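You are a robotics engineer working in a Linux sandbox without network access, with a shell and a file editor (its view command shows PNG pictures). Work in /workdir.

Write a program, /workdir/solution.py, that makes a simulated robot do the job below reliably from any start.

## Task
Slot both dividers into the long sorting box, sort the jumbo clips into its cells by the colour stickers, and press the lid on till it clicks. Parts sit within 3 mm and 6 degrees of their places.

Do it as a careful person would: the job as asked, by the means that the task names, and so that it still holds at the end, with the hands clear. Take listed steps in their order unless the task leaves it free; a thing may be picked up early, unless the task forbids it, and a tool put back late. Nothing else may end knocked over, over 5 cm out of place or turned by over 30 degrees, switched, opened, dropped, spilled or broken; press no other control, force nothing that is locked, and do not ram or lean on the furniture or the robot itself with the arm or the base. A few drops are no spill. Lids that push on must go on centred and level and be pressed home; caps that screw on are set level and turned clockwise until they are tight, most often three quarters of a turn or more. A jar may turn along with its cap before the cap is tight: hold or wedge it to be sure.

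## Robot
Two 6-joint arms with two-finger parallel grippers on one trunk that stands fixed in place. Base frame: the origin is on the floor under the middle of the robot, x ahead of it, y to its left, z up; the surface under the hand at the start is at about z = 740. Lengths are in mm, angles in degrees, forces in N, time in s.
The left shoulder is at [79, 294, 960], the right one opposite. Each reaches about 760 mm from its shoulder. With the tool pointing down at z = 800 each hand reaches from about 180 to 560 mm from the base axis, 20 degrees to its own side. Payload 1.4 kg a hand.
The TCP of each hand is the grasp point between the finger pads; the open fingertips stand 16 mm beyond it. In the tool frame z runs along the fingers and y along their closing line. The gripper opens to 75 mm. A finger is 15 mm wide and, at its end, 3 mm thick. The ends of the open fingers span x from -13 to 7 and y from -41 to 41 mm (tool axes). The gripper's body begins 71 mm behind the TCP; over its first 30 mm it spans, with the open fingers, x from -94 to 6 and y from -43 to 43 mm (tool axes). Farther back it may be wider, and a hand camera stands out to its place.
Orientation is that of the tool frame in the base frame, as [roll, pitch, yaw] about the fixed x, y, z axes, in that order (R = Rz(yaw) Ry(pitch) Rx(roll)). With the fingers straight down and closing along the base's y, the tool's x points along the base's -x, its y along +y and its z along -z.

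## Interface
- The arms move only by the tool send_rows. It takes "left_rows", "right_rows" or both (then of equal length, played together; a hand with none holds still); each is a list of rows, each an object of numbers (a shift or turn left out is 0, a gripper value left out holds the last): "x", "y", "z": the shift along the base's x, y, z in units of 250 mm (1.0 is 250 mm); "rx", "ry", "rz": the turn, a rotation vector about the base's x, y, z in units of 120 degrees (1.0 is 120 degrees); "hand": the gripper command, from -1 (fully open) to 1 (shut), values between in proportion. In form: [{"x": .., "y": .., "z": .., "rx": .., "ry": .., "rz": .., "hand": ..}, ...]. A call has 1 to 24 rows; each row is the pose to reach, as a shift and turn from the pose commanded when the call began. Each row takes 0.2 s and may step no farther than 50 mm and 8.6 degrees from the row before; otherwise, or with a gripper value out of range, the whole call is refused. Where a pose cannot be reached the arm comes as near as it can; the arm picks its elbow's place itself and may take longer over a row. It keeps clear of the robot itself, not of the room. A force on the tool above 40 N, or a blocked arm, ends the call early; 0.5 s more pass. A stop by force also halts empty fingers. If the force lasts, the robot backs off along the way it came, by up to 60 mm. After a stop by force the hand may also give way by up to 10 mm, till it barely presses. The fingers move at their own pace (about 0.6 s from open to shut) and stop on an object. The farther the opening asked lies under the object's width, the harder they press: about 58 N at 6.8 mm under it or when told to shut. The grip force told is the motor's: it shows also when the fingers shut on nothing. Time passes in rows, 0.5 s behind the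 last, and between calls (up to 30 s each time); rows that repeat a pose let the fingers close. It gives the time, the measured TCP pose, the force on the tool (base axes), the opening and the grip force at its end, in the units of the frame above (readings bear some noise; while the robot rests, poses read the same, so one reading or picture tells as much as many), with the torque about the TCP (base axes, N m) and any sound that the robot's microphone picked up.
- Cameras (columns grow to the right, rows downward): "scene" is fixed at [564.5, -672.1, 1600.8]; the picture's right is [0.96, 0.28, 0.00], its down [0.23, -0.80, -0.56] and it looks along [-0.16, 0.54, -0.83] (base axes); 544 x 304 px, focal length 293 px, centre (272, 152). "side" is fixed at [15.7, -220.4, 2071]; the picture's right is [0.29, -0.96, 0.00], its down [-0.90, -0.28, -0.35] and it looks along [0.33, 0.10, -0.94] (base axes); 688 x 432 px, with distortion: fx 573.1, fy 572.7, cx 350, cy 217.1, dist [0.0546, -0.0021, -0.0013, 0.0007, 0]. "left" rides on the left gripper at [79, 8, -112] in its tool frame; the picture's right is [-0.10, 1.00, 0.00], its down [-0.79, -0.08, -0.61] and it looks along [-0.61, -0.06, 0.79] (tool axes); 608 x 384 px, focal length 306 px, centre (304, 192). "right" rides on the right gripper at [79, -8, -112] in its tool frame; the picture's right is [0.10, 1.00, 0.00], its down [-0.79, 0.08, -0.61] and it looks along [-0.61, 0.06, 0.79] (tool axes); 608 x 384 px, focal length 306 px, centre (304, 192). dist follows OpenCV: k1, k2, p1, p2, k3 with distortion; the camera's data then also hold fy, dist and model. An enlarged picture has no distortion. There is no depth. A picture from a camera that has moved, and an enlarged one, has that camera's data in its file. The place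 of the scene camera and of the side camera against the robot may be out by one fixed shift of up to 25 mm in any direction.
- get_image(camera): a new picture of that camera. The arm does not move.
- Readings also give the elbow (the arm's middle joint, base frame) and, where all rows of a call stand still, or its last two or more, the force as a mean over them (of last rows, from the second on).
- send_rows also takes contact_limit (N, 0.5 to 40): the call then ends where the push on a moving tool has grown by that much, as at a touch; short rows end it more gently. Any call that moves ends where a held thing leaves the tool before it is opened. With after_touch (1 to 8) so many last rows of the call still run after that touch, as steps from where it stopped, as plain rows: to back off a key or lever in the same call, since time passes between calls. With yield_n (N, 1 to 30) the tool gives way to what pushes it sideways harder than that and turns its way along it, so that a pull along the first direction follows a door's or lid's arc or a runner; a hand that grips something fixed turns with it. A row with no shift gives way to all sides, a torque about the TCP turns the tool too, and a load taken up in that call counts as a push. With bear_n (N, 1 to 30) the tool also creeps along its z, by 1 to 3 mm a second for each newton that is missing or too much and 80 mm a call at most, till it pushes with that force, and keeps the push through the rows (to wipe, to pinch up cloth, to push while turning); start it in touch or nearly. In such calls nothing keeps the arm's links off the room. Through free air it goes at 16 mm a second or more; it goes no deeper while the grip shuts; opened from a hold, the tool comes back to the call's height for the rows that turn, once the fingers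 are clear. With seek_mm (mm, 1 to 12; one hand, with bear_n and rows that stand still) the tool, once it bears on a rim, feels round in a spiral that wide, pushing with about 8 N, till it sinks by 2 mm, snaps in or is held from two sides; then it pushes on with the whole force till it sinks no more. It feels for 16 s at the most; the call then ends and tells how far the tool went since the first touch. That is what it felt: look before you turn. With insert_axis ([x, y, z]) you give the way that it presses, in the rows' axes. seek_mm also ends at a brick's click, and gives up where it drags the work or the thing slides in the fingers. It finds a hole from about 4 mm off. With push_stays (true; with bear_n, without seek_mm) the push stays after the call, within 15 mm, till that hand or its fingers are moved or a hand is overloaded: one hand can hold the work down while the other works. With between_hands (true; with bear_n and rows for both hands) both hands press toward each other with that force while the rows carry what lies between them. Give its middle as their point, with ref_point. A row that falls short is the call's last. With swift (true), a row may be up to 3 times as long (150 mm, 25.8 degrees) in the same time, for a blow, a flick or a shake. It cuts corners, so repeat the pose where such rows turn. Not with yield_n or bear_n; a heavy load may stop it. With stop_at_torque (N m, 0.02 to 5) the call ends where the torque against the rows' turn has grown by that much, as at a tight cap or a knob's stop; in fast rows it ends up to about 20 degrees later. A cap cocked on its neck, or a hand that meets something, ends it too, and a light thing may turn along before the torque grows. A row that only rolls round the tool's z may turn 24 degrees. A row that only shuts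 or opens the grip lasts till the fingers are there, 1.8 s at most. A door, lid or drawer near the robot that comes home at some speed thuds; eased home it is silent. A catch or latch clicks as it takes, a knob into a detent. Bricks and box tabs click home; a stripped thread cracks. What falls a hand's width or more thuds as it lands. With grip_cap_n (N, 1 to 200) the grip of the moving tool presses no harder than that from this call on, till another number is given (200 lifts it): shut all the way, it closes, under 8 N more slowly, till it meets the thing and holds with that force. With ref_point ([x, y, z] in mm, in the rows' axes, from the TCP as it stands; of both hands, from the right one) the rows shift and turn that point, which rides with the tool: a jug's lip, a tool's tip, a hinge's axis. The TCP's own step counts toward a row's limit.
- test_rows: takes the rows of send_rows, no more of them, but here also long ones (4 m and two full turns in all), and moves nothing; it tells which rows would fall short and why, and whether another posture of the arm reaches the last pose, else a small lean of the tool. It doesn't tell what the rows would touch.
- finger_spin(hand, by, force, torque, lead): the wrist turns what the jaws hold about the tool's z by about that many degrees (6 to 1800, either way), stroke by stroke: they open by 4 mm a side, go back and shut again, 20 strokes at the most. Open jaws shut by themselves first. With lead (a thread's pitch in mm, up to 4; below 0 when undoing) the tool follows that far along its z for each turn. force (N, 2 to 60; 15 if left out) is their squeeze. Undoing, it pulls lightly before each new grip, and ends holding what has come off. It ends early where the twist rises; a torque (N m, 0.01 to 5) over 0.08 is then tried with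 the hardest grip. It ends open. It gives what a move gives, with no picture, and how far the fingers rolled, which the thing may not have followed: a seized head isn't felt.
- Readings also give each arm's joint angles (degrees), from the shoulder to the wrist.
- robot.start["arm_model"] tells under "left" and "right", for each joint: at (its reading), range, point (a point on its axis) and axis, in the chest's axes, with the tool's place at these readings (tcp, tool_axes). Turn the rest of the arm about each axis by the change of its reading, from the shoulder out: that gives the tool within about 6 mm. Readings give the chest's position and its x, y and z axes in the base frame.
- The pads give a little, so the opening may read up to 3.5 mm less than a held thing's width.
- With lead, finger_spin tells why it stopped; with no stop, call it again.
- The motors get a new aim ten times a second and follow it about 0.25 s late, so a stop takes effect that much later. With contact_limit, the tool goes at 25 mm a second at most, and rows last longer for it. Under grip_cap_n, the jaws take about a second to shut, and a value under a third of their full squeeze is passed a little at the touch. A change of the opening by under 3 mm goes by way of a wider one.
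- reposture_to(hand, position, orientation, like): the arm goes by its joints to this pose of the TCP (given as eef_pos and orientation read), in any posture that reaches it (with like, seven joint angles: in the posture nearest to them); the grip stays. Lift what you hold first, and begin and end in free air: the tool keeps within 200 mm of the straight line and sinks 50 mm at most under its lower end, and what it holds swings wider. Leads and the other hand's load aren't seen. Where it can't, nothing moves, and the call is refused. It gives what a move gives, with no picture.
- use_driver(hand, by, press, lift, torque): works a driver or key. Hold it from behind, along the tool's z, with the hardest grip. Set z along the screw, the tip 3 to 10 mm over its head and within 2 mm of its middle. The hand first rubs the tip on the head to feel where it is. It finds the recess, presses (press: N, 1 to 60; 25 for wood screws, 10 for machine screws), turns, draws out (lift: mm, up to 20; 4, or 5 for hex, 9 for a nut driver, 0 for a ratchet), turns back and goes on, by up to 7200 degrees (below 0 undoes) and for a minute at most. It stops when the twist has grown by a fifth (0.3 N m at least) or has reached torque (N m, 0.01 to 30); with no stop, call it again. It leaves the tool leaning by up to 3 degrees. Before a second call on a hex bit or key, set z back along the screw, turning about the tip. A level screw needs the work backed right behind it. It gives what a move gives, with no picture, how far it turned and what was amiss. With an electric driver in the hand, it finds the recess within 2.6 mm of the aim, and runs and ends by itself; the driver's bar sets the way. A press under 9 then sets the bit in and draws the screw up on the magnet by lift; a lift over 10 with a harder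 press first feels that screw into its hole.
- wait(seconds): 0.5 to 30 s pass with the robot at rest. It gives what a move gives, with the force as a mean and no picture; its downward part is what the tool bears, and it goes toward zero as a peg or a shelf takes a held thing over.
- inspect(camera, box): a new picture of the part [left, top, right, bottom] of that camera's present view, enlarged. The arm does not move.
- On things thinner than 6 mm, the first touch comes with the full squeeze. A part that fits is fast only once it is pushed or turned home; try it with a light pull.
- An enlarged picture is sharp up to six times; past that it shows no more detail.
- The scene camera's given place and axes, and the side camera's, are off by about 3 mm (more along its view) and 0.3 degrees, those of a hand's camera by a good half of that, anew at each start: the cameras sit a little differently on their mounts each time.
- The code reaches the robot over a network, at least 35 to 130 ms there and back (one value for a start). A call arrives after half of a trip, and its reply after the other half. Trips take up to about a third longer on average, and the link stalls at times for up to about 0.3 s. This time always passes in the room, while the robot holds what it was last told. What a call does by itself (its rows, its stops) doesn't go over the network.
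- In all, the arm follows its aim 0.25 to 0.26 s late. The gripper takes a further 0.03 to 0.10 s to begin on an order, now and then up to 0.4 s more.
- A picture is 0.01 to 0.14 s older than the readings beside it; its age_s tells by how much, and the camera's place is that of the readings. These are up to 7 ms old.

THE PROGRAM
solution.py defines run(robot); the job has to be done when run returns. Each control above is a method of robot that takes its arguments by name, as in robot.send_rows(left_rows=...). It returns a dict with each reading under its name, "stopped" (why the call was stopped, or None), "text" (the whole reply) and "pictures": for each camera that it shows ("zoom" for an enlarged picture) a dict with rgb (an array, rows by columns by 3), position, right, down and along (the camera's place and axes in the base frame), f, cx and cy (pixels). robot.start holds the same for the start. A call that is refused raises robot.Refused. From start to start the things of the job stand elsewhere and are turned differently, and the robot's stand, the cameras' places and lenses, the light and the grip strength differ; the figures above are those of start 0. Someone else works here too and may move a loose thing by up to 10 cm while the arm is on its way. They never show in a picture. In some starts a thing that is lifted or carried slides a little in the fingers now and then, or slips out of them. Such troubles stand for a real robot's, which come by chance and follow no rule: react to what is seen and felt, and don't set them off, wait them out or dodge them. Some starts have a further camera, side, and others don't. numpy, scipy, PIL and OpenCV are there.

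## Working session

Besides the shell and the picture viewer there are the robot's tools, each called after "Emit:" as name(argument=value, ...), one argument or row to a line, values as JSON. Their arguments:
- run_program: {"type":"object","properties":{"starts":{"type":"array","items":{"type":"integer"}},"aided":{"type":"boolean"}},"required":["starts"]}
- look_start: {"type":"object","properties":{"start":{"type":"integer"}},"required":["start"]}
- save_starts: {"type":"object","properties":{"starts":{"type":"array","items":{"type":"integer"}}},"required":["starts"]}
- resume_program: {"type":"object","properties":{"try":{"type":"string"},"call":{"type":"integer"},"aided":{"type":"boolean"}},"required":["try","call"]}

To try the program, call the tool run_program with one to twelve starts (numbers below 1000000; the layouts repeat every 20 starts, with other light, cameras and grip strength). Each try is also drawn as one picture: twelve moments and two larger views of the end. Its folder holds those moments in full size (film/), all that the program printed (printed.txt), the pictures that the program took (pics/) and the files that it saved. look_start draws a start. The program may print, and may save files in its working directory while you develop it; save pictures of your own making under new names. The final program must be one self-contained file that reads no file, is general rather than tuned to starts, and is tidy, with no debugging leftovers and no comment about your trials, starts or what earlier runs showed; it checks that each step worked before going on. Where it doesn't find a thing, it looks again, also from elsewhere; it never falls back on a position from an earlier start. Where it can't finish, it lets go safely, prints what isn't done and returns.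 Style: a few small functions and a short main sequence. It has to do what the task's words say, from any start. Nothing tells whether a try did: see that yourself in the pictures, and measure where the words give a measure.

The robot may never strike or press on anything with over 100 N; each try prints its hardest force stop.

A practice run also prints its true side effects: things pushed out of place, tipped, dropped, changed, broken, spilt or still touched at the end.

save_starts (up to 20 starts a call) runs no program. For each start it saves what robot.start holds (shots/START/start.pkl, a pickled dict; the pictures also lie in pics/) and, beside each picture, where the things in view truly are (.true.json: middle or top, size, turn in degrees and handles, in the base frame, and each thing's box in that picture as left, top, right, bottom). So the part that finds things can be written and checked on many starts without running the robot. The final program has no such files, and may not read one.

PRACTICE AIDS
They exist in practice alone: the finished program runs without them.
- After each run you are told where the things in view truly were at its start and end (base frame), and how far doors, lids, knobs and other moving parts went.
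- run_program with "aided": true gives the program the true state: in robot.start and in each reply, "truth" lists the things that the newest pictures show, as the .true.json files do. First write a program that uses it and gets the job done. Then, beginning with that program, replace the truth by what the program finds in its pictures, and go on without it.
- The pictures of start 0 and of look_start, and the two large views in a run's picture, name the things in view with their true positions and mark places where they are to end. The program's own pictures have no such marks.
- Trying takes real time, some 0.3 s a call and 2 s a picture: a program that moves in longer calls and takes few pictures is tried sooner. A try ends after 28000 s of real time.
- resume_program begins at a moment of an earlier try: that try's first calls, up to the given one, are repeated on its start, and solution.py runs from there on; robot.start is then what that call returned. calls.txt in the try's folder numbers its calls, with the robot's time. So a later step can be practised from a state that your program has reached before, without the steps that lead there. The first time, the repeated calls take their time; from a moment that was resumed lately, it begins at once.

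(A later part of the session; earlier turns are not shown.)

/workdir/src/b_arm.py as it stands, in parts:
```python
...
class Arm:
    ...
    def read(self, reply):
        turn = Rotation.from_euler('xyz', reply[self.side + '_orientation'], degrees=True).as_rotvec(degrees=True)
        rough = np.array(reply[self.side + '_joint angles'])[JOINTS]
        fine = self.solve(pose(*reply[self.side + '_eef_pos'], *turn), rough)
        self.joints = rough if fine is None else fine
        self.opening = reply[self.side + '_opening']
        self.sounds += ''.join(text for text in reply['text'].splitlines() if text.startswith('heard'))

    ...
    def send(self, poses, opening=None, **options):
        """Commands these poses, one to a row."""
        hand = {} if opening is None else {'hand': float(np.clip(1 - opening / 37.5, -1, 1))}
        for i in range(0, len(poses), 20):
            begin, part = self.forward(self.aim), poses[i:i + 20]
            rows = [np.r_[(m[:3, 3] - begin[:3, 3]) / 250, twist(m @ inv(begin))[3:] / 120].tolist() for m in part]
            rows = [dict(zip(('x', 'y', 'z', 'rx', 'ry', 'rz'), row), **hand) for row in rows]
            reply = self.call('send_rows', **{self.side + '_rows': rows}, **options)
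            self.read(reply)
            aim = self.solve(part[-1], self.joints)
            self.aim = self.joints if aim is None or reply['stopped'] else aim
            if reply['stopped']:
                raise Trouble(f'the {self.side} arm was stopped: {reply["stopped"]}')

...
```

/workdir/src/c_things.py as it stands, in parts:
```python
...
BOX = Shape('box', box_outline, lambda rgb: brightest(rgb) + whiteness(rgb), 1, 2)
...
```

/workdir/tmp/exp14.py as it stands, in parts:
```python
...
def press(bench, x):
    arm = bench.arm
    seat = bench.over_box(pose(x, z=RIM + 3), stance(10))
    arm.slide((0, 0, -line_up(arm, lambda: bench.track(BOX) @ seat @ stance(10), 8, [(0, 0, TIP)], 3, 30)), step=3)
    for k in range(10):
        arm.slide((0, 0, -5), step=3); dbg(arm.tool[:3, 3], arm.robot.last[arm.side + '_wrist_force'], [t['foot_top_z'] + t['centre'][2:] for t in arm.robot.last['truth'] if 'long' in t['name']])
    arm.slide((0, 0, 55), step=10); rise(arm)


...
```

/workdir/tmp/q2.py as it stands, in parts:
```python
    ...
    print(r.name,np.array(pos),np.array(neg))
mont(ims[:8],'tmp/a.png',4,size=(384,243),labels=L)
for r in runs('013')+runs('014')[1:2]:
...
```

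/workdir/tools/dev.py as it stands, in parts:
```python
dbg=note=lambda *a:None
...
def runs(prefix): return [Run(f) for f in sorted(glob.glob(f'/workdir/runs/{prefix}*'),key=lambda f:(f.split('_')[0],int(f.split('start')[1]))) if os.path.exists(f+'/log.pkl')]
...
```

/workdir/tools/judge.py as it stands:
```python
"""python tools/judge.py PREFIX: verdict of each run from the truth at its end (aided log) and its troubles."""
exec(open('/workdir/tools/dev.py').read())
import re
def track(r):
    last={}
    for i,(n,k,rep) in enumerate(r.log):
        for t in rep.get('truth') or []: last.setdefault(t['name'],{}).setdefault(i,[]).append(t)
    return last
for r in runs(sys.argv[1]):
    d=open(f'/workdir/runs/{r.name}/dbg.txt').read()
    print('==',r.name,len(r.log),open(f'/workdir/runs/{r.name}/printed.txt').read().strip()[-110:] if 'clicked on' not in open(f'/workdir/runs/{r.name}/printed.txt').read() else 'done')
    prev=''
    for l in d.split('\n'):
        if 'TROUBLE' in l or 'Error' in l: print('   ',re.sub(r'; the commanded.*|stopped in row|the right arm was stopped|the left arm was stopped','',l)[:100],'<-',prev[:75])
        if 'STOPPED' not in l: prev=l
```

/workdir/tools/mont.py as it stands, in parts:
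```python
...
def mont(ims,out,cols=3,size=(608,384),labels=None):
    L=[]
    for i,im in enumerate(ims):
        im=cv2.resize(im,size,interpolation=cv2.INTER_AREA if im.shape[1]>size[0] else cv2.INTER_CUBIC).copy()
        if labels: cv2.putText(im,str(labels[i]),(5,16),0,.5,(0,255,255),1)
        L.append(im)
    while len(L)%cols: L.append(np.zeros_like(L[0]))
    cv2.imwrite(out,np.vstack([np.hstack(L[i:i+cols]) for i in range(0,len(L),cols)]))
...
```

Emit:
run_program(
  starts=[100,101,102,103,104,105,106,108],
  aided=true,
)

```text
start 100: the program ran to its end; ended at 833 s after 629 calls; force stops 0; side effects: none; picture: runs/015_start100/film.png
truly, at the start (base frame, mm): long sorting box middle [424.0, -113.0, 750.0], turned 176.0 degrees; box divider middle [467.0, -250.0, 755.0], turned -67.0 degrees; box divider middle [487.0, -296.0, 755.0], turned -67.0 degrees; jumbo clip middle [422.0, 181.0, 751.0], turned -111.0 degrees; jumbo clip middle [400.0, 100.0, 751.0], turned 59.0 degrees; jumbo clip middle [467.0, 166.0, 751.0], turned -103.0 degrees; jumbo clip middle [443.0, 85.0, 751.0], turned 90.0 degrees; jumbo clip middle [506.0, 151.0, 751.0], turned -95.0 degrees; jumbo clip middle [483.0, 72.0, 751.0], turned 60.0 degrees; jumbo clip middle [549.0, 137.0, 751.0], turned 75.0 degrees; jumbo clip middle [529.0, 59.0, 751.0], turned -116.0 degrees; jumbo clip middle [595.0, 124.0, 751.0], turned -116.0 degrees; jumbo clip middle [569.0, 43.0, 751.0], turned -116.0 degrees; long box lid middle [480.0, -456.0, 744.0], turned -126.0 degrees; ribbed sorting mat middle [496.0, 112.0, 745.0], turned -107.0 degrees; slotted block middle [477.0, -273.0, 747.0], turned -67.0 degrees
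truly, at the end (base frame, mm): long sorting box middle [422.0, -113.0, 750.0], turned 173.0 degrees; box divider middle [392.0, -110.0, 751.0], turned -7.0 degrees; box divider middle [452.0, -117.0, 751.0], turned -6.0 degrees; jumbo clip middle [362.0, -90.0, 744.0], turned 177.0 degrees; jumbo clip middle [482.0, -107.0, 743.0], turned -5.0 degrees; jumbo clip middle [417.0, -127.0, 744.0], turned -6.0 degrees; jumbo clip middle [422.0, -104.0, 743.0], turned 0.0 degrees; jumbo clip middle [359.0, -118.0, 743.0], turned -3.0 degrees; jumbo clip middle [365.0, -94.0, 743.0], turned -3.0 degrees; jumbo clip middle [421.0, -100.0, 744.0], turned 165.0 degrees; jumbo clip middle [420.0, -124.0, 743.0], turned 172.0 degrees; jumbo clip middle [481.0, -110.0, 744.0], turned 173.0 degrees; jumbo clip middle [360.0, -119.0, 744.0], turned -3.0 degrees; long box lid middle [480.0, -456.0, 744.0], turned -126.0 degrees; slotted block middle [476.0, -271.0, 747.0], turned -67.0 degrees
Not done: clips, lid (1 of the clips could not be found or picked up).

start 101: the program ran to its end; ended at 765 s after 561 calls; force stops 0; side effects: none; picture: runs/015_start101/film.png
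truly, at the start (base frame, mm): long sorting box middle [510.0, -255.0, 750.0], turned 34.0 degrees; box divider middle [379.0, -335.0, 755.0], turned -94.0 degrees; box divider middle [375.0, -385.0, 755.0], turned -94.0 degrees; jumbo clip middle [392.0, 37.0, 751.0], turned -87.0 degrees; jumbo clip middle [405.0, -46.0, 751.0], turned 84.0 degrees; jumbo clip middle [439.0, 42.0, 751.0], turned -78.0 degrees; jumbo clip middle [451.0, -42.0, 751.0], turned 114.0 degrees; jumbo clip middle [481.0, 45.0, 751.0], turned -71.0 degrees; jumbo clip middle [492.0, -37.0, 751.0], turned 84.0 degrees; jumbo clip middle [526.0, 50.0, 751.0], turned 99.0 degrees; jumbo clip middle [540.0, -30.0, 751.0], turned -92.0 degrees; jumbo clip middle [573.0, 57.0, 751.0], turned -91.0 degrees; jumbo clip middle [583.0, -27.0, 751.0], turned -91.0 degrees; long box lid middle [469.0, -531.0, 744.0], turned -121.0 degrees; slotted block middle [377.0, -360.0, 747.0], turned -94.0 degrees; ribbed sorting mat middle [488.0, 5.0, 745.0], turned -83.0 degrees
truly, at the end (base frame, mm): long sorting box middle [508.0, -253.0, 750.0], turned 35.0 degrees; box divider middle [484.0, -270.0, 751.0], turned 34.0 degrees; box divider middle [533.0, -236.0, 751.0], turned 35.0 degrees; jumbo clip middle [566.0, -229.0, 744.0], turned -148.0 degrees; jumbo clip middle [465.0, -297.0, 743.0], turned 33.0 degrees; jumbo clip middle [499.0, -242.0, 744.0], turned -156.0 degrees; jumbo clip middle [516.0, -259.0, 743.0], turned 40.0 degrees; jumbo clip middle [552.0, -208.0, 744.0], turned -147.0 degrees; jumbo clip middle [567.0, -228.0, 743.0], turned 28.0 degrees; jumbo clip middle [509.0, -262.0, 744.0], turned 37.0 degrees; jumbo clip middle [504.0, -241.0, 743.0], turned -145.0 degrees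; jumbo clip middle [574.0, 57.0, 751.0], turned -91.0 degrees; jumbo clip middle [551.0, -211.0, 743.0], turned -150.0 degrees; long box lid middle [469.0, -531.0, 744.0], turned -121.0 degrees; slotted block middle [377.0, -359.0, 747.0], turned -94.0 degrees
Not done: clips, lid (1 of the clips could not be found or picked up).

start 102: the program ran to its end; ended at 868 s after 610 calls; force stops 0; side effects: screen long was pushed out of place; lead inner usb c was pushed out of place; lead outer usb c was pushed out of place; picture: runs/015_start102/film.png
truly, at the start (base frame, mm): long sorting box middle [273.0, -147.0, 750.0], turned 52.0 degrees; box divider middle [315.0, -279.0, 755.0], turned -85.0 degrees; box divider middle [319.0, -329.0, 755.0], turned -85.0 degrees; jumbo clip middle [204.0, 121.0, 751.0], turned -96.0 degrees; jumbo clip middle [203.0, 37.0, 751.0], turned 74.0 degrees; jumbo clip middle [251.0, 118.0, 751.0], turned -88.0 degrees; jumbo clip middle [249.0, 34.0, 751.0], turned 105.0 degrees; jumbo clip middle [293.0, 114.0, 751.0], turned -80.0 degrees; jumbo clip middle [291.0, 31.0, 751.0], turned 75.0 degrees; jumbo clip middle [339.0, 111.0, 751.0], turned 89.0 degrees; jumbo clip middle [339.0, 31.0, 751.0], turned -101.0 degrees; jumbo clip middle [386.0, 110.0, 751.0], turned -101.0 degrees; jumbo clip middle [381.0, 26.0, 751.0], turned -101.0 degrees; long box lid middle [273.0, -483.0, 744.0], turned 86.0 degrees; ribbed sorting mat middle [294.0, 73.0, 745.0], turned -92.0 degrees; slotted block middle [317.0, -304.0, 747.0], turned -85.0 degrees
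truly, at the end (base frame, mm): long sorting box middle [273.0, -147.0, 750.0], turned 52.0 degrees; box divider middle [254.0, -170.0, 751.0], turned 52.0 degrees; box divider middle [291.0, -123.0, 751.0], turned 52.0 degrees; jumbo clip middle [205.0, 121.0, 751.0], turned -97.0 degrees; jumbo clip middle [203.0, 37.0, 751.0], turned 74.0 degrees; jumbo clip middle [265.0, -140.0, 744.0], turned -140.0 degrees; jumbo clip middle [283.0, -157.0, 743.0], turned 56.0 degrees; jumbo clip middle [302.0, -90.0, 744.0], turned -126.0 degrees; jumbo clip middle [315.0, -106.0, 743.0], turned 52.0 degrees; jumbo clip middle [277.0, -152.0, 744.0], turned 52.0 degrees; jumbo clip middle [264.0, -142.0, 743.0], turned -121.0 degrees; jumbo clip middle [247.0, -202.0, 743.0], turned -123.0 degrees; jumbo clip middle [301.0, -92.0, 743.0], turned -129.0 degrees; long box lid middle [273.0, -483.0, 744.0], turned 86.0 degrees; slotted block middle [317.0, -304.0, 747.0], turned -85.0 degrees; inner lead USB-A plug middle [570.0, -682.0, 754.0], turned 90.0 degrees
Not done: clips, lid (2 of the clips could not be found or picked up).

start 103: the program ran to its end; ended at 752 s after 572 calls; force stops 0; side effects: none; picture: runs/015_start103/film.png
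truly, at the start (base frame, mm): long sorting box middle [284.0, -70.0, 750.0], turned 33.0 degrees; box divider middle [254.0, -196.0, 755.0], turned -89.0 degrees; box divider middle [255.0, -246.0, 755.0], turned -89.0 degrees; jumbo clip middle [202.0, 201.0, 751.0], turned -94.0 degrees; jumbo clip middle [204.0, 117.0, 751.0], turned 76.0 degrees; jumbo clip middle [248.0, 199.0, 751.0], turned -86.0 degrees; jumbo clip middle [249.0, 115.0, 751.0], turned 107.0 degrees; jumbo clip middle [291.0, 197.0, 751.0], turned -78.0 degrees; jumbo clip middle [291.0, 114.0, 751.0], turned 77.0 degrees; jumbo clip middle [336.0, 196.0, 751.0], turned 92.0 degrees; jumbo clip middle [339.0, 115.0, 751.0], turned -99.0 degrees; jumbo clip middle [384.0, 197.0, 751.0], turned -99.0 degrees; jumbo clip middle [382.0, 112.0, 751.0], turned -99.0 degrees; long box lid middle [373.0, -367.0, 744.0], turned -108.0 degrees; ribbed sorting mat middle [293.0, 156.0, 745.0], turned -90.0 degrees; slotted block middle [254.0, -220.0, 747.0], turned -89.0 degrees
truly, at the end (base frame, mm): long sorting box middle [283.0, -69.0, 750.0], turned 33.0 degrees; box divider middle [308.0, -53.0, 751.0], turned -147.0 degrees; box divider middle [259.0, -86.0, 751.0], turned -147.0 degrees; jumbo clip middle [340.0, -42.0, 744.0], turned -148.0 degrees; jumbo clip middle [204.0, 117.0, 751.0], turned 76.0 degrees; jumbo clip middle [277.0, -60.0, 744.0], turned -152.0 degrees; jumbo clip middle [293.0, -77.0, 743.0], turned 33.0 degrees; jumbo clip middle [328.0, -25.0, 744.0], turned -147.0 degrees; jumbo clip middle [341.0, -46.0, 743.0], turned 35.0 degrees; jumbo clip middle [293.0, -77.0, 744.0], turned 33.0 degrees; jumbo clip middle [276.0, -59.0, 743.0], turned -146.0 degrees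; jumbo clip middle [384.0, 197.0, 751.0], turned -99.0 degrees; jumbo clip middle [326.0, -26.0, 743.0], turned -146.0 degrees; long box lid middle [373.0, -367.0, 744.0], turned -108.0 degrees; sorting chart middle [658.0, -121.0, 873.0], turned -98.0 degrees; ribbed sorting mat middle [293.0, 157.0, 745.0], turned -90.0 degrees
Not done: clips, lid (the left arm cannot reach [558. 119. 836.]).

start 104: the program ran to its end; ended at 892 s after 733 calls; force stops 0; side effects: none; picture: runs/015_start104/film.png
truly, at the start (base frame, mm): long sorting box middle [443.0, -108.0, 750.0], turned 155.0 degrees; box divider middle [448.0, -212.0, 755.0], turned -93.0 degrees; box divider middle [445.0, -262.0, 755.0], turned -93.0 degrees; jumbo clip middle [370.0, 169.0, 751.0], turned -92.0 degrees; jumbo clip middle [375.0, 85.0, 751.0], turned 78.0 degrees; jumbo clip middle [416.0, 169.0, 751.0], turned -84.0 degrees; jumbo clip middle [420.0, 85.0, 751.0], turned 109.0 degrees; jumbo clip middle [459.0, 168.0, 751.0], turned -76.0 degrees; jumbo clip middle [462.0, 86.0, 751.0], turned 79.0 degrees; jumbo clip middle [504.0, 169.0, 751.0], turned 94.0 degrees; jumbo clip middle [510.0, 89.0, 751.0], turned -97.0 degrees; jumbo clip middle [552.0, 172.0, 751.0], turned -97.0 degrees; jumbo clip middle [553.0, 87.0, 751.0], turned -97.0 degrees; long box lid middle [605.0, -381.0, 744.0], turned 0.0 degrees; ribbed sorting mat middle [462.0, 128.0, 745.0], turned -88.0 degrees; slotted block middle [447.0, -237.0, 747.0], turned -93.0 degrees
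truly, at the end (base frame, mm): long sorting box middle [425.0, -103.0, 750.0], turned 154.0 degrees; box divider middle [452.0, -116.0, 751.0], turned 154.0 degrees; box divider middle [398.0, -89.0, 751.0], turned 154.0 degrees; jumbo clip middle [378.0, -66.0, 744.0], turned -37.0 degrees; jumbo clip middle [484.0, -115.0, 743.0], turned -18.0 degrees; jumbo clip middle [419.0, -114.0, 744.0], turned -44.0 degrees; jumbo clip middle [432.0, -93.0, 743.0], turned -11.0 degrees; jumbo clip middle [363.0, -92.0, 744.0], turned -27.0 degrees; jumbo clip middle [381.0, -65.0, 743.0], turned 152.0 degrees; jumbo clip middle [427.0, -93.0, 744.0], turned 152.0 degrees; jumbo clip middle [421.0, -114.0, 743.0], turned -26.0 degrees; jumbo clip middle [485.0, -113.0, 744.0], turned 155.0 degrees; jumbo clip middle [367.0, -91.0, 743.0], turned 157.0 degrees; long box lid middle [425.0, -103.0, 758.0], turned -26.0 degrees; slotted block middle [447.0, -237.0, 747.0], turned -93.0 degrees
The dividers are in, the clips are sorted and the lid has clicked on.

start 105: the program ran to its end; ended at 598 s after 474 calls; force stops 0; side effects: none; picture: runs/015_start105/film.png
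truly, at the start (base frame, mm): long sorting box middle [424.0, -188.0, 750.0], turned 3.0 degrees; box divider middle [384.0, -321.0, 755.0], turned -65.0 degrees; box divider middle [404.0, -366.0, 755.0], turned -65.0 degrees; jumbo clip middle [351.0, 77.0, 751.0], turned -85.0 degrees; jumbo clip middle [366.0, -6.0, 751.0], turned 85.0 degrees; jumbo clip middle [397.0, 82.0, 751.0], turned -77.0 degrees; jumbo clip middle [411.0, -1.0, 751.0], turned 116.0 degrees; jumbo clip middle [439.0, 87.0, 751.0], turned -69.0 degrees; jumbo clip middle [453.0, 5.0, 751.0], turned 86.0 degrees; jumbo clip middle [484.0, 93.0, 751.0], turned 101.0 degrees; jumbo clip middle [500.0, 13.0, 751.0], turned -90.0 degrees; jumbo clip middle [531.0, 101.0, 751.0], turned -90.0 degrees; jumbo clip middle [543.0, 17.0, 751.0], turned -90.0 degrees; long box lid middle [519.0, -404.0, 744.0], turned -98.0 degrees; slotted block middle [394.0, -343.0, 747.0], turned -65.0 degrees; ribbed sorting mat middle [447.0, 47.0, 745.0], turned -81.0 degrees
truly, at the end (base frame, mm): long sorting box middle [424.0, -187.0, 750.0], turned 2.0 degrees; box divider middle [454.0, -185.0, 751.0], turned 2.0 degrees; box divider middle [394.0, -188.0, 751.0], turned 2.0 degrees; jumbo clip middle [482.0, -191.0, 743.0], turned -177.0 degrees; jumbo clip middle [364.0, -201.0, 743.0], turned -3.0 degrees; jumbo clip middle [422.0, -174.0, 744.0], turned -176.0 degrees; jumbo clip middle [428.0, -200.0, 743.0], turned -1.0 degrees; jumbo clip middle [443.0, 87.0, 755.0], turned -69.0 degrees; jumbo clip middle [486.0, -202.0, 743.0], turned 3.0 degrees; jumbo clip middle [490.0, 94.0, 751.0], turned 96.0 degrees; jumbo clip middle [422.0, -175.0, 743.0], turned -178.0 degrees; jumbo clip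 middle [532.0, 101.0, 751.0], turned -90.0 degrees; jumbo clip middle [481.0, -172.0, 743.0], turned -179.0 degrees; long box lid middle [519.0, -404.0, 744.0], turned -98.0 degrees; sorting chart middle [725.0, -90.0, 873.0], turned -92.0 degrees; ribbed sorting mat middle [448.0, 47.0, 745.0], turned -81.0 degrees
Not done: clips, lid (the right arm cannot reach [604. -98. 806.]).

start 106: the program ran to its end; ended at 923 s after 653 calls; force stops 0; side effects: none; picture: runs/015_start106/film.png
truly, at the start (base frame, mm): long sorting box middle [516.0, -179.0, 750.0], turned -137.0 degrees; box divider middle [437.0, -327.0, 755.0], turned -113.0 degrees; box divider middle [418.0, -373.0, 755.0], turned -113.0 degrees; jumbo clip middle [416.0, 101.0, 751.0], turned -99.0 degrees; jumbo clip middle [411.0, 17.0, 751.0], turned 71.0 degrees; jumbo clip middle [463.0, 95.0, 751.0], turned -90.0 degrees; jumbo clip middle [456.0, 11.0, 751.0], turned 102.0 degrees; jumbo clip middle [505.0, 89.0, 751.0], turned -83.0 degrees; jumbo clip middle [498.0, 7.0, 751.0], turned 72.0 degrees; jumbo clip middle [550.0, 85.0, 751.0], turned 87.0 degrees; jumbo clip middle [546.0, 4.0, 751.0], turned -104.0 degrees; jumbo clip middle [597.0, 82.0, 751.0], turned -103.0 degrees; jumbo clip middle [589.0, -3.0, 751.0], turned -104.0 degrees; long box lid middle [577.0, -385.0, 744.0], turned -83.0 degrees; ribbed sorting mat middle [503.0, 49.0, 745.0], turned -95.0 degrees; slotted block middle [428.0, -350.0, 747.0], turned -113.0 degrees
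truly, at the end (base frame, mm): long sorting box middle [505.0, -171.0, 750.0], turned -136.0 degrees; box divider middle [527.0, -150.0, 751.0], turned -136.0 degrees; box divider middle [484.0, -192.0, 751.0], turned -137.0 degrees; jumbo clip middle [448.0, -203.0, 744.0], turned -129.0 degrees; jumbo clip middle [538.0, -123.0, 743.0], turned 41.0 degrees; jumbo clip middle [515.0, -179.0, 744.0], turned -136.0 degrees; jumbo clip middle [498.0, -162.0, 743.0], turned 44.0 degrees; jumbo clip middle [471.0, -222.0, 743.0], turned -136.0 degrees; jumbo clip middle [452.0, -203.0, 743.0], turned 54.0 degrees; jumbo clip middle [549.0, 84.0, 751.0], turned 87.0 degrees; jumbo clip middle [514.0, -180.0, 743.0], turned -139.0 degrees; jumbo clip middle [534.0, -122.0, 744.0], turned 35.0 degrees; jumbo clip middle [468.0, -218.0, 744.0], turned -139.0 degrees; long box lid middle [577.0, -385.0, 744.0], turned -83.0 degrees; slotted block middle [427.0, -351.0, 747.0], turned -113.0 degrees
Not done: clips, lid (1 of the clips could not be found or picked up).

start 108: the program ran to its end; ended at 581 s after 473 calls; force stops 0; side effects: none; picture: runs/015_start108/film.png
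truly, at the start (base frame, mm): long sorting box middle [337.0, -246.0, 750.0], turned -16.0 degrees; box divider middle [308.0, -413.0, 755.0], turned -108.0 degrees; box divider middle [293.0, -461.0, 755.0], turned -108.0 degrees; jumbo clip middle [266.0, 5.0, 751.0], turned -88.0 degrees; jumbo clip middle [277.0, -79.0, 751.0], turned 82.0 degrees; jumbo clip middle [313.0, 8.0, 751.0], turned -80.0 degrees; jumbo clip middle [322.0, -76.0, 751.0], turned 113.0 degrees; jumbo clip middle [355.0, 10.0, 751.0], turned -72.0 degrees; jumbo clip middle [364.0, -72.0, 751.0], turned 83.0 degrees; jumbo clip middle [400.0, 14.0, 751.0], turned 98.0 degrees; jumbo clip middle [412.0, -66.0, 751.0], turned -93.0 degrees; jumbo clip middle [447.0, 20.0, 751.0], turned -93.0 degrees; jumbo clip middle [455.0, -64.0, 751.0], turned -93.0 degrees; long box lid middle [407.0, -437.0, 744.0], turned -100.0 degrees; ribbed sorting mat middle [361.0, -30.0, 745.0], turned -84.0 degrees; slotted block middle [301.0, -437.0, 747.0], turned -108.0 degrees
truly, at the end (base frame, mm): long sorting box middle [335.0, -250.0, 750.0], turned -16.0 degrees; box divider middle [307.0, -242.0, 751.0], turned -16.0 degrees; box divider middle [364.0, -258.0, 751.0], turned -16.0 degrees; jumbo clip middle [390.0, -279.0, 744.0], turned 150.0 degrees; jumbo clip middle [274.0, -246.0, 743.0], turned -4.0 degrees; jumbo clip middle [338.0, -239.0, 744.0], turned 167.0 degrees; jumbo clip middle [336.0, -262.0, 744.0], turned -19.0 degrees; jumbo clip middle [396.0, -254.0, 744.0], turned 165.0 degrees; jumbo clip middle [391.0, -277.0, 743.0], turned -16.0 degrees; jumbo clip middle [333.0, -262.0, 743.0], turned -13.0 degrees; jumbo clip middle [337.0, -239.0, 743.0], turned 168.0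 degrees; jumbo clip middle [277.0, -246.0, 744.0], turned 163.0 degrees; jumbo clip middle [395.0, -254.0, 743.0], turned 161.0 degrees; long box lid middle [407.0, -437.0, 744.0], turned -100.0 degrees; slotted block middle [301.0, -436.0, 747.0], turned -108.0 degrees
Not done: clips, lid (the right arm fell short).
```

```bash
cd /workdir; python tools/judge.py 015
```

```text
== 015_start100 630 Not done: clips, lid (1 of the clips could not be found or picked up).
    [88] TROUBLE seat_divider the divider does not sit in its slot <- [85] miss [-0.51  0.54 13.21]
    [403] TROUBLE drop_clip :  1 (left hand): the held thing left the tool <- [402] see box 0.64 [ 0.08 -0.1   1.48 -0.03 -0.22 -0.01] 742.78
    [404] TROUBLE drop_clip the left hand has no hold <- [403] TROUBLE drop_clip the left arm was stopped: stopped in row 1 (left ha
    [405] TROUBLE the left hand has no hold <- [404] TROUBLE drop_clip the left hand has no hold
    [530] TROUBLE the clip is not where it was <- [530] see clip 0.50 [-9.83  7.28 -3.61  0.24 -0.28  3.36] 744.39
    [533] TROUBLE the clip is not where it was <- [533] see clip 0.30 [-21.87   4.39   0.62   0.12  -0.39  -0.75] 748.62
    [536] TROUBLE the clip is not where it was <- [536] see clip 0.32 [28.17 -3.7  -9.4   0.13 -0.18 -0.48] 738.60
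    [539] TROUBLE the clip is not where it was <- [539] see clip 0.33 [-25.77  -6.82   0.93   0.    -0.5    0.06] 748.93
    [542] TROUBLE the clip is not where it was <- [542] see clip 0.33 [ 2.14  1.32  5.18 -0.02 -0.15  0.56] 753.18
    [567] TROUBLE the clip is not where it was <- [567] see clip 0.52 [-12.17   7.66  -6.64  -0.17  -0.14   5.01] 741.36
    [570] TROUBLE the clip is not where it was <- [570] see clip 0.30 [-0.77  0.22  1.66 -0.09  0.47 -0.58] 749.66
    [573] TROUBLE the clip is not where it was <- [573] see clip 0.26 [-26.7    0.94   6.5   -0.05  -0.09   2.9 ] 754.50
    [598] TROUBLE the clip is not where it was <- [598] see clip 0.57 [-12.88   6.77  -7.27   0.02  -0.08   7.91] 740.73
    [623] TROUBLE the clip is not where it was <- [623] see clip 0.48 [ 4.75  7.89 -0.76  0.1   0.45 -2.86] 747.24
== 015_start101 562 Not done: clips, lid (1 of the clips could not be found or picked up).
    [414] TROUBLE the clip is not where it was <- [414] see clip 0.58 [-2.53  2.16  0.52  0.02 -0.04 -1.99] 750.23
    [449] TROUBLE the clip is not where it was <- [449] see clip 0.53 [ 0.4  -0.25 -0.89  0.02  0.05  0.15] 746.69
    [484] TROUBLE the clip is not where it was <- [484] see clip 0.55 [ 2.19 -1.59  0.3  -0.    0.07  3.  ] 750.74
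    [519] TROUBLE the clip is not where it was <- [519] see clip 0.55 [ 0.75 -0.21 -0.01  0.01 -0.1   0.83] 748.47
    [554] TROUBLE the clip is not where it was <- [554] see clip 0.54 [ 2.16 -0.04 -1.96 -0.02  0.01 -0.13] 746.45
== 015_start102 611 Not done: clips, lid (2 of the clips could not be found or picked up).
    [208] TROUBLE the right arm fell short <- [207] perched 0.41
    [306] TROUBLE the right arm fell short <- [305] perched 0.44
    [322] TROUBLE drop_clip the box is not where it was <- [322] see box 0.49 [-2.28  0.67  1.07  0.02  0.24 -0.11] 742.37
    [335] TROUBLE drop_clip the box is not where it was <- [335] see box 0.48 [-1.8  -0.33  1.27  0.2  -0.1  -0.22] 742.57
    [368] TROUBLE the hand did not line up <- [368] miss [13.74 -6.75 14.02]
    [402] TROUBLE :  14 (right hand): the arm was blocked (arm near the robot's body) <- [401] hint 0.55 2 [526.95 -39.63]
    [405] TROUBLE the clip is not where it was <- [405] see clip 0.29 [ 23.54 -20.69   4.34  -0.01  -0.28  -2.53] 752.34
    [408] TROUBLE the clip is not where it was <- [408] see clip 0.28 [24.57 -9.2   5.76  0.1  -0.26 -8.77] 753.76
    [412] TROUBLE the right arm fell short <- [411] CLIP 3 [0.05 0.47] right [  0. -20.] [192.06 121.1  754.02]
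    [430] TROUBLE drop_clip the box is not where it was <- [430] see box 0.45 [ 0.28  0.69  1.43  0.05 -0.21  0.12] 742.73
    [444] TROUBLE the right arm fell short <- [443] perched 0.53
    [468] TROUBLE the right arm fell short <- [467] hint 0.55 2 [ 541.11 -180.35]
    [471] TROUBLE the clip is not where it was <- [471] see clip 0.36 [-9.47  7.57  0.22  0.05 -0.08  1.13] 748.22
    [474] TROUBLE the clip is not where it was <- [474] see clip 0.33 [-15.39   4.45  -0.57  -0.02  -0.27  -1.14] 747.43
    [477] TROUBLE the clip is not where it was <- [477] see clip 0.38 [-14.12   0.68  -1.58   0.16  -0.27  -0.72] 746.42
    [481] TROUBLE the right arm fell short <- [480] CLIP 3 [0.05 0.47] right [  0. -20.] [192.76 120.83 754.14]
    [484] TROUBLE the clip is not where it was <- [484] see clip 0.23 [ 21.97 -17.37  -2.69   0.04   0.01  -8.17] 745.31
    [487] TROUBLE the clip is not where it was <- [487] see clip 0.29 [-21.03 -12.85   5.6    0.07  -0.41  -2.  ] 753.60
    [490] TROUBLE the clip is not where it was <- [490] see clip 0.22 [-30.86 -20.2    0.48  -0.01  -0.24  -5.12] 748.48
    [497] TROUBLE the clip is not where it was <- [497] see clip 0.33 [ -2.34 -28.83   4.7   -0.06   0.1   -1.71] 752.70
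    [524] TROUBLE the right arm fell short <- [523] hint 0.55 2 [ 543.41 -133.17]
    [527] TROUBLE the clip is not where it was <- [527] see clip 0.32 [-17.44   9.75  -1.28  -0.09  -0.07  -0.37] 746.72
    [531] TROUBLE the right arm fell short <- [530] CLIP 3 [0.05 0.47] right [  0. -20.] [192.46 121.03 753.86]
    [534] TROUBLE the clip is not where it was <- [534] see clip 0.34 [ 0.    6.68 -0.32 -0.07 -0.18  0.06] 747.68
    [537] TROUBLE the clip is not where it was <- [537] see clip 0.31 [-28.31   1.21   4.02   0.02   0.13   1.86] 752.02
    [539] TROUBLE the right arm fell short <- [537] TROUBLE the clip is not where it was
    [541] TROUBLE the right arm fell short <- [539] TROUBLE the right arm fell short
    [544] TROUBLE the clip is not where it was <- [544] see clip 0.27 [-30.12 -23.36   0.08   0.03  -0.43  -3.46] 748.08
    [547] TROUBLE the clip is not where it was <- [547] see clip 0.15 [-28.14 -30.22  -0.64  -0.08   0.05   0.46] 747.36
    [550] TROUBLE the clip is not where it was <- [550] see clip 0.27 [-30.48 -26.4    0.83  -0.1    0.02  -3.7 ] 748.83
    [553] TROUBLE the clip is not where it was <- [553] see clip 0.15 [-29.95 -29.76  -0.36   0.14   0.    -2.74] 747.64
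    [556] TROUBLE the clip is not where it was <- [556] see clip 0.17 [27.02 -2.19  1.17 -0.05 -0.26 -6.39] 749.17
    [580] TROUBLE the right arm fell short <- [579] hint 0.59 2 [ 605.28 -265.75]
    [582] TROUBLE the right arm fell short <- [580] TROUBLE the right arm fell short
    [584] TROUBLE the right arm fell short <- [582] TROUBLE the right arm fell short
    [586] TROUBLE the right arm fell short <- [584] TROUBLE the right arm fell short
    [588] TROUBLE the right arm fell short <- [586] TROUBLE the right arm fell short
    [591] TROUBLE the right arm fell short <- [588] TROUBLE the right arm fell short
    [594] TROUBLE the clip is not where it was <- [594] see clip 0.31 [-14.04   8.31   1.56   0.03  -0.01   3.89] 749.56
    [597] TROUBLE the clip is not where it was <- [597] see clip 0.29 [ 19.97 -16.34   2.41   0.04  -0.27  -1.84] 750.41
    [600] TROUBLE the clip is not where it was <- [600] see clip 0.27 [ 18.59 -22.69   0.14  -0.03  -0.21 -11.4 ] 748.14
    [603] TROUBLE the clip is not where it was <- [603] see clip 0.25 [-21.4  -29.1    2.81   0.02  -0.35   0.31] 750.81
== 015_start103 573 Not done: clips, lid (the left arm cannot reach [558. 119. 836.]).
    [223] TROUBLE the right arm fell short <- [222] CLIP 0 [0.06 0.58] right [  0. -20.] [199.14 123.99 752.21]
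    [270] TROUBLE :  3 (right hand): the held thing left the tool <- [269] took 9.30 22.60
    [297] TROUBLE the right arm fell short <- [296] perched 0.46
    [338] TROUBLE the clip is not where it was <- [338] see clip 0.56 [-7.2   0.21 -2.32 -0.03  0.08 -3.  ] 745.68
    [365] TROUBLE the clip is not where it was <- [365] see clip 0.38 [-6.83  0.51  1.65 -0.05 -0.27 -0.61] 749.65
    [398] TROUBLE the hand did not line up <- [398] miss [ 8.43  1.09 32.92]
    [401] TROUBLE the clip is not where it was <- [401] see clip 0.31 [20.52 -7.21  5.09 -0.01 -0.25 -1.15] 753.09
    [404] TROUBLE the clip is not where it was <- [404] see clip 0.29 [26.06  1.97  2.93  0.02 -0.2  -6.53] 750.93
    [406] TROUBLE the right arm fell short <- [404] TROUBLE the clip is not where it was
    [452] TROUBLE the clip is not where it was <- [452] see clip 0.31 [33.87 19.14 -3.    0.09  0.39 -5.93] 745.00
    [506] TROUBLE the clip is not where it was <- [506] see clip 0.28 [-7.34 25.36  3.62  0.02 -0.08 -7.47] 751.62
    [509] TROUBLE the clip is not where it was <- [509] see clip 0.48 [-8.13  1.04 -2.5   0.06  0.7  -5.28] 745.50
    [536] TROUBLE the clip is not where it was <- [536] see clip 0.33 [ 8.8  10.55  0.25 -0.17 -0.06 -1.34] 748.25
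    [540] TROUBLE the right arm fell short <- [539] CLIP 0 [0.02 0.57] right [  0. -20.] [198.99 124.71 753.12]
    [543] TROUBLE the clip is not where it was <- [543] see clip 0.28 [-1.1   6.15  2.16 -0.09 -0.06  1.58] 750.16
    [545] TROUBLE the right arm fell short <- [543] TROUBLE the clip is not where it was
    [547] TROUBLE the right arm fell short <- [545] TROUBLE the right arm fell short
    [550] TROUBLE the clip is not where it was <- [550] see clip 0.34 [ 14.55 -22.01  -0.83   0.01   0.19   0.12] 747.17
    [553] TROUBLE the clip is not where it was <- [553] see clip 0.11 [-30.12  19.47  -0.36  -0.02   0.06  -7.52] 747.64
    [559] TROUBLE the clip is not where it was <- [559] see clip 0.49 [-11.62   3.04  -3.53  -0.13   0.19  -3.47] 744.47
    [562] TROUBLE the clip is not where it was <- [562] see clip 0.33 [  5.63 -26.31   2.66   0.04   0.59  -6.39] 750.66
    [565] TROUBLE the clip is not where it was <- [565] see clip 0.14 [ 25.93 -13.03   1.4    0.1   -0.71  -7.78] 749.40
    [568] TROUBLE the clip is not where it was <- [568] see clip 0.36 [-28.35 -30.56   1.53   0.05   0.62  -5.68] 749.53
== 015_start104 734 done
    [526] TROUBLE the clip is not where it was <- [526] see clip 0.43 [-16.74  -8.92  -3.44   0.08   0.51  -0.67] 744.56
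    [559] TROUBLE the hand did not line up <- [559] miss [-3.65 -1.77 22.68]
    [562] TROUBLE the clip is not where it was <- [562] see clip 0.38 [-13.55   5.36   2.56   0.03  -0.45   3.88] 750.56
    [569] TROUBLE put_on the lid is not where it was <- [569] see lid 0.16 [-8.65 -9.12  0.31 -0.02  0.08  0.58] 748.16
    [604] TROUBLE put_on the hand did not line up <- [604] miss [ 3.59  0.14 10.54]
    [658] TROUBLE set_lid the lid does not go over the rim <- [657] TRUE [('ing box', [426.0, -103.0, 750.0], 154.0, 0, [740.0, 761.0]), 
    [691] TROUBLE put_on the lid lies askew <- [691] TRUE [('ing box', [426.0, -102.0, 750.0], 154.0, 0, [740.0, 761.0]), 
== 015_start105 475 Not done: clips, lid (the right arm cannot reach [604. -98. 806.]).
    [370] TROUBLE the right hand has no hold <- [370] took 6.10 0.00
    [424] TROUBLE the right hand has no hold <- [424] took 5.90 0.30
    [432] TROUBLE the clip is not where it was <- [432] see clip 0.52 [ 3.62 -2.5   0.12 -0.01  0.5  -2.78] 748.12
    [459] TROUBLE the clip is not where it was <- [459] see clip 0.36 [-7.61 -0.61 -4.26  0.03  0.02  0.39] 743.74
    [463] TROUBLE the clip is not where it was <- [463] see clip 0.38 [-13.29   1.49   8.14  -0.17   0.02   1.56] 756.14
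    [466] TROUBLE the clip is not where it was <- [466] see clip 0.38 [14.39 -4.28  7.53 -0.16 -0.18  1.29] 755.53
    [469] TROUBLE the clip is not where it was <- [469] see clip 0.27 [  2.54 -24.33   2.41  -0.36   0.26   1.44] 750.41
    [473] TROUBLE the clip is not where it was <- [473] see clip 0.34 [ 16.73 -13.68 -15.8    0.21   0.02   1.16] 732.20
    [474] TROUBLE the right arm cannot reach [604. -98. 806.] <- [473] TROUBLE the clip is not where it was
    [474] TROUBLE the right arm cannot reach [604. -98. 806.] <- [474] TROUBLE the right arm cannot reach [604. -98. 806.]
    [474] TROUBLE the right arm cannot reach [604. -98. 806.] <- [474] TROUBLE the right arm cannot reach [604. -98. 806.]
== 015_start106 654 Not done: clips, lid (1 of the clips could not be found or picked up).
    [440] TROUBLE the clip is not where it was <- [440] see clip 0.54 [23.9  -7.54  3.28 -0.09  1.14  3.66] 752.64
    [472] TROUBLE the clip is not where it was <- [472] see clip 0.61 [23.3  -8.14  1.84 -0.3   1.21  3.2 ] 751.16
    [572] TROUBLE the clip is not where it was <- [572] see clip 0.49 [ 0.08 15.67 -3.68 -0.04 -0.15  1.4 ] 744.32
    [582] TROUBLE the clip is not where it was <- [582] see clip 0.59 [22.23 -8.37  1.78 -0.05  0.33  3.42] 751.21
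    [614] TROUBLE the clip is not where it was <- [614] see clip 0.55 [23.87 -8.35  3.33 -0.21  0.9   3.48] 752.65
    [646] TROUBLE the clip is not where it was <- [646] see clip 0.54 [21.61 -9.17  3.11 -0.06  0.19  3.37] 751.12
== 015_start108 474 Not done: clips, lid (the right arm fell short).
    [149] TROUBLE :  3 (right hand): the held thing left the tool <- [148] took 9.30 26.50
    [180] TROUBLE drop_clip the right arm fell short <- [177] miss [ 0.12  0.39 19.89]
    [181] TROUBLE drop_clip the right hand has no hold <- [180] TROUBLE drop_clip the right arm fell short
    [182] TROUBLE the right hand has no hold <- [181] TROUBLE drop_clip the right hand has no hold
    [398] TROUBLE drop_clip the right arm fell short <- [395] miss [-1.19 -0.79 19.03]
    [399] TROUBLE drop_clip the right hand has no hold <- [398] TROUBLE drop_clip the right arm fell short
    [400] TROUBLE the right hand has no hold <- [399] TROUBLE drop_clip the right hand has no hold
    [464] TROUBLE the clip is not where it was <- [464] see clip 0.29 [16.78  1.26  1.16 -0.03 -0.29  3.33] 749.16
    [466] TROUBLE the right arm fell short <- [464] TROUBLE the clip is not where it was
```

```bash
cd /workdir
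python - <<'E'
exec(open('/workdir/tools/dev.py').read())
fs=sorted(glob.glob('runs/015_start102/film/*')); print([f.split('/')[-1] for f in fs])
mont([cv2.imread(fs[0]),cv2.imread(fs[11])],'tmp/a.png',2,size=(816,456))
for r in runs('015'):
    d=open(f'runs/{r.name}/dbg.txt').read().split('\n'); n=0
    for l in d:
        if ('fell short' in l or 'blocked' in l or 'line up' in l) and 'TROUBLE' in l and n<4:
            c=int(l[1:l.index(']')]); n+=1
            while r.log[c][0]!='send_rows': c-=1
            k,rep=r.log[c][1:]; s=[x for x in k if 'rows' in x][0][:-5]
            print(r.name[9:],c,s,rep[s+'_eef_pos'],rep[s+'_orientation'],rep[s+'_joint angles'],rep[s+'_wrist_force'],[x[:120] for x in rep['text'].split('\n') if not x.startswith(('left','right','chest','t:'))])
E
```

```text
['00_0s.png', '01_47s.png', '02_75s.png', '03_114s.png', '04_161s.png', '05_200s.png', '06_277s.png', '07_347s.png', '08_478s.png', '09_663s.png', '10_740s.png', '11_868s.png']
102 208 right [220.5, 17.8, 811.7] [179.3, 23.2, -109.6] [62.3, 19.2, 0.0, 123.7, 14.1, 86.1, -7.5] [-1.6, -3.4, 0.0] []
102 306 right [218.6, 112.0, 810.8] [179.9, 23.4, -98.7] [68.1, 34.7, 0.0, 99.5, 23.0, 84.7, -12.1] [-1.7, -4.6, 0.3] []
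102 367 right [228.6, -201.5, 794.7] [179.0, 21.3, -127.5] [27.1, -7.9, 0.0, 159.0, 9.8, 80.1, -24.0] [1.1, -1.2, 1.4] []
102 402 right [231.3, 5.3, 827.4] [178.5, 18.5, -115.5] [59.9, 19.1, 0.0, 118.5, 24.1, 87.1, -4.4] [-0.2, 1.0, -1.3] ['stops so far: 1', "stopped in row 14 (right hand): the arm was blocked (arm near the robot's body); the commanded pose is now the measured "]
103 223 right [219.3, 99.5, 809.3] [179.3, 18.6, -107.1] [67.8, 36.0, 0.0, 96.9, 28.7, 87.7, -4.8] [-0.2, 0.7, 0.0] []
103 297 right [219.3, 182.3, 810.0] [179.3, 19.1, -97.6] [71.2, 52.5, 0.0, 67.2, 41.7, 85.6, -10.6] [-2.3, -4.9, 0.2] []
103 397 right [204.9, 107.2, 797.9] [179.0, 17.3, -102.7] [69.9, 38.6, 0.0, 95.1, 29.3, 86.8, -7.0] [0.8, 0.1, 2.1] []
103 406 right [527.1, -13.8, 838.9] [179.7, 18.5, -154.6] [31.5, 66.1, 0.0, 34.6, 60.9, 91.6, 5.8] [-5.6, -3.4, 3.7] []
104 558 right [380.2, -88.5, 774.9] [179.4, -0.4, 153.0] [27.8, 42.1, 0.0, 95.6, 42.0, 89.3, 54.7] [1.3, -4.5, 25.1] []
104 603 right [572.2, -442.7, 768.1] [179.8, 12.5, 159.6] [-15.7, 72.4, 0.0, 37.5, 57.5, 90.9, 4.6] [-5.9, 1.7, 0.0] []
108 180 right [272.1, -243.5, 840.9] [179.3, 22.5, 165.2] [17.7, -12.8, 0.0, 149.2, 23.9, 101.2, 30.4] [1.5, 0.2, -2.5] []
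108 398 right [277.7, -244.3, 839.4] [178.9, 22.6, 165.3] [16.8, -11.4, 0.0, 148.8, 22.6, 100.7, 29.4] [0.3, 0.2, -2.3] []
108 466 right [598.2, -371.3, 815.4] [-175.9, -14.7, -89.1] [1.5, 69.9, 0.0, 36.6, 69.4, 104.7, -90.5] [-12.9, 0.0, 2.4] []
```

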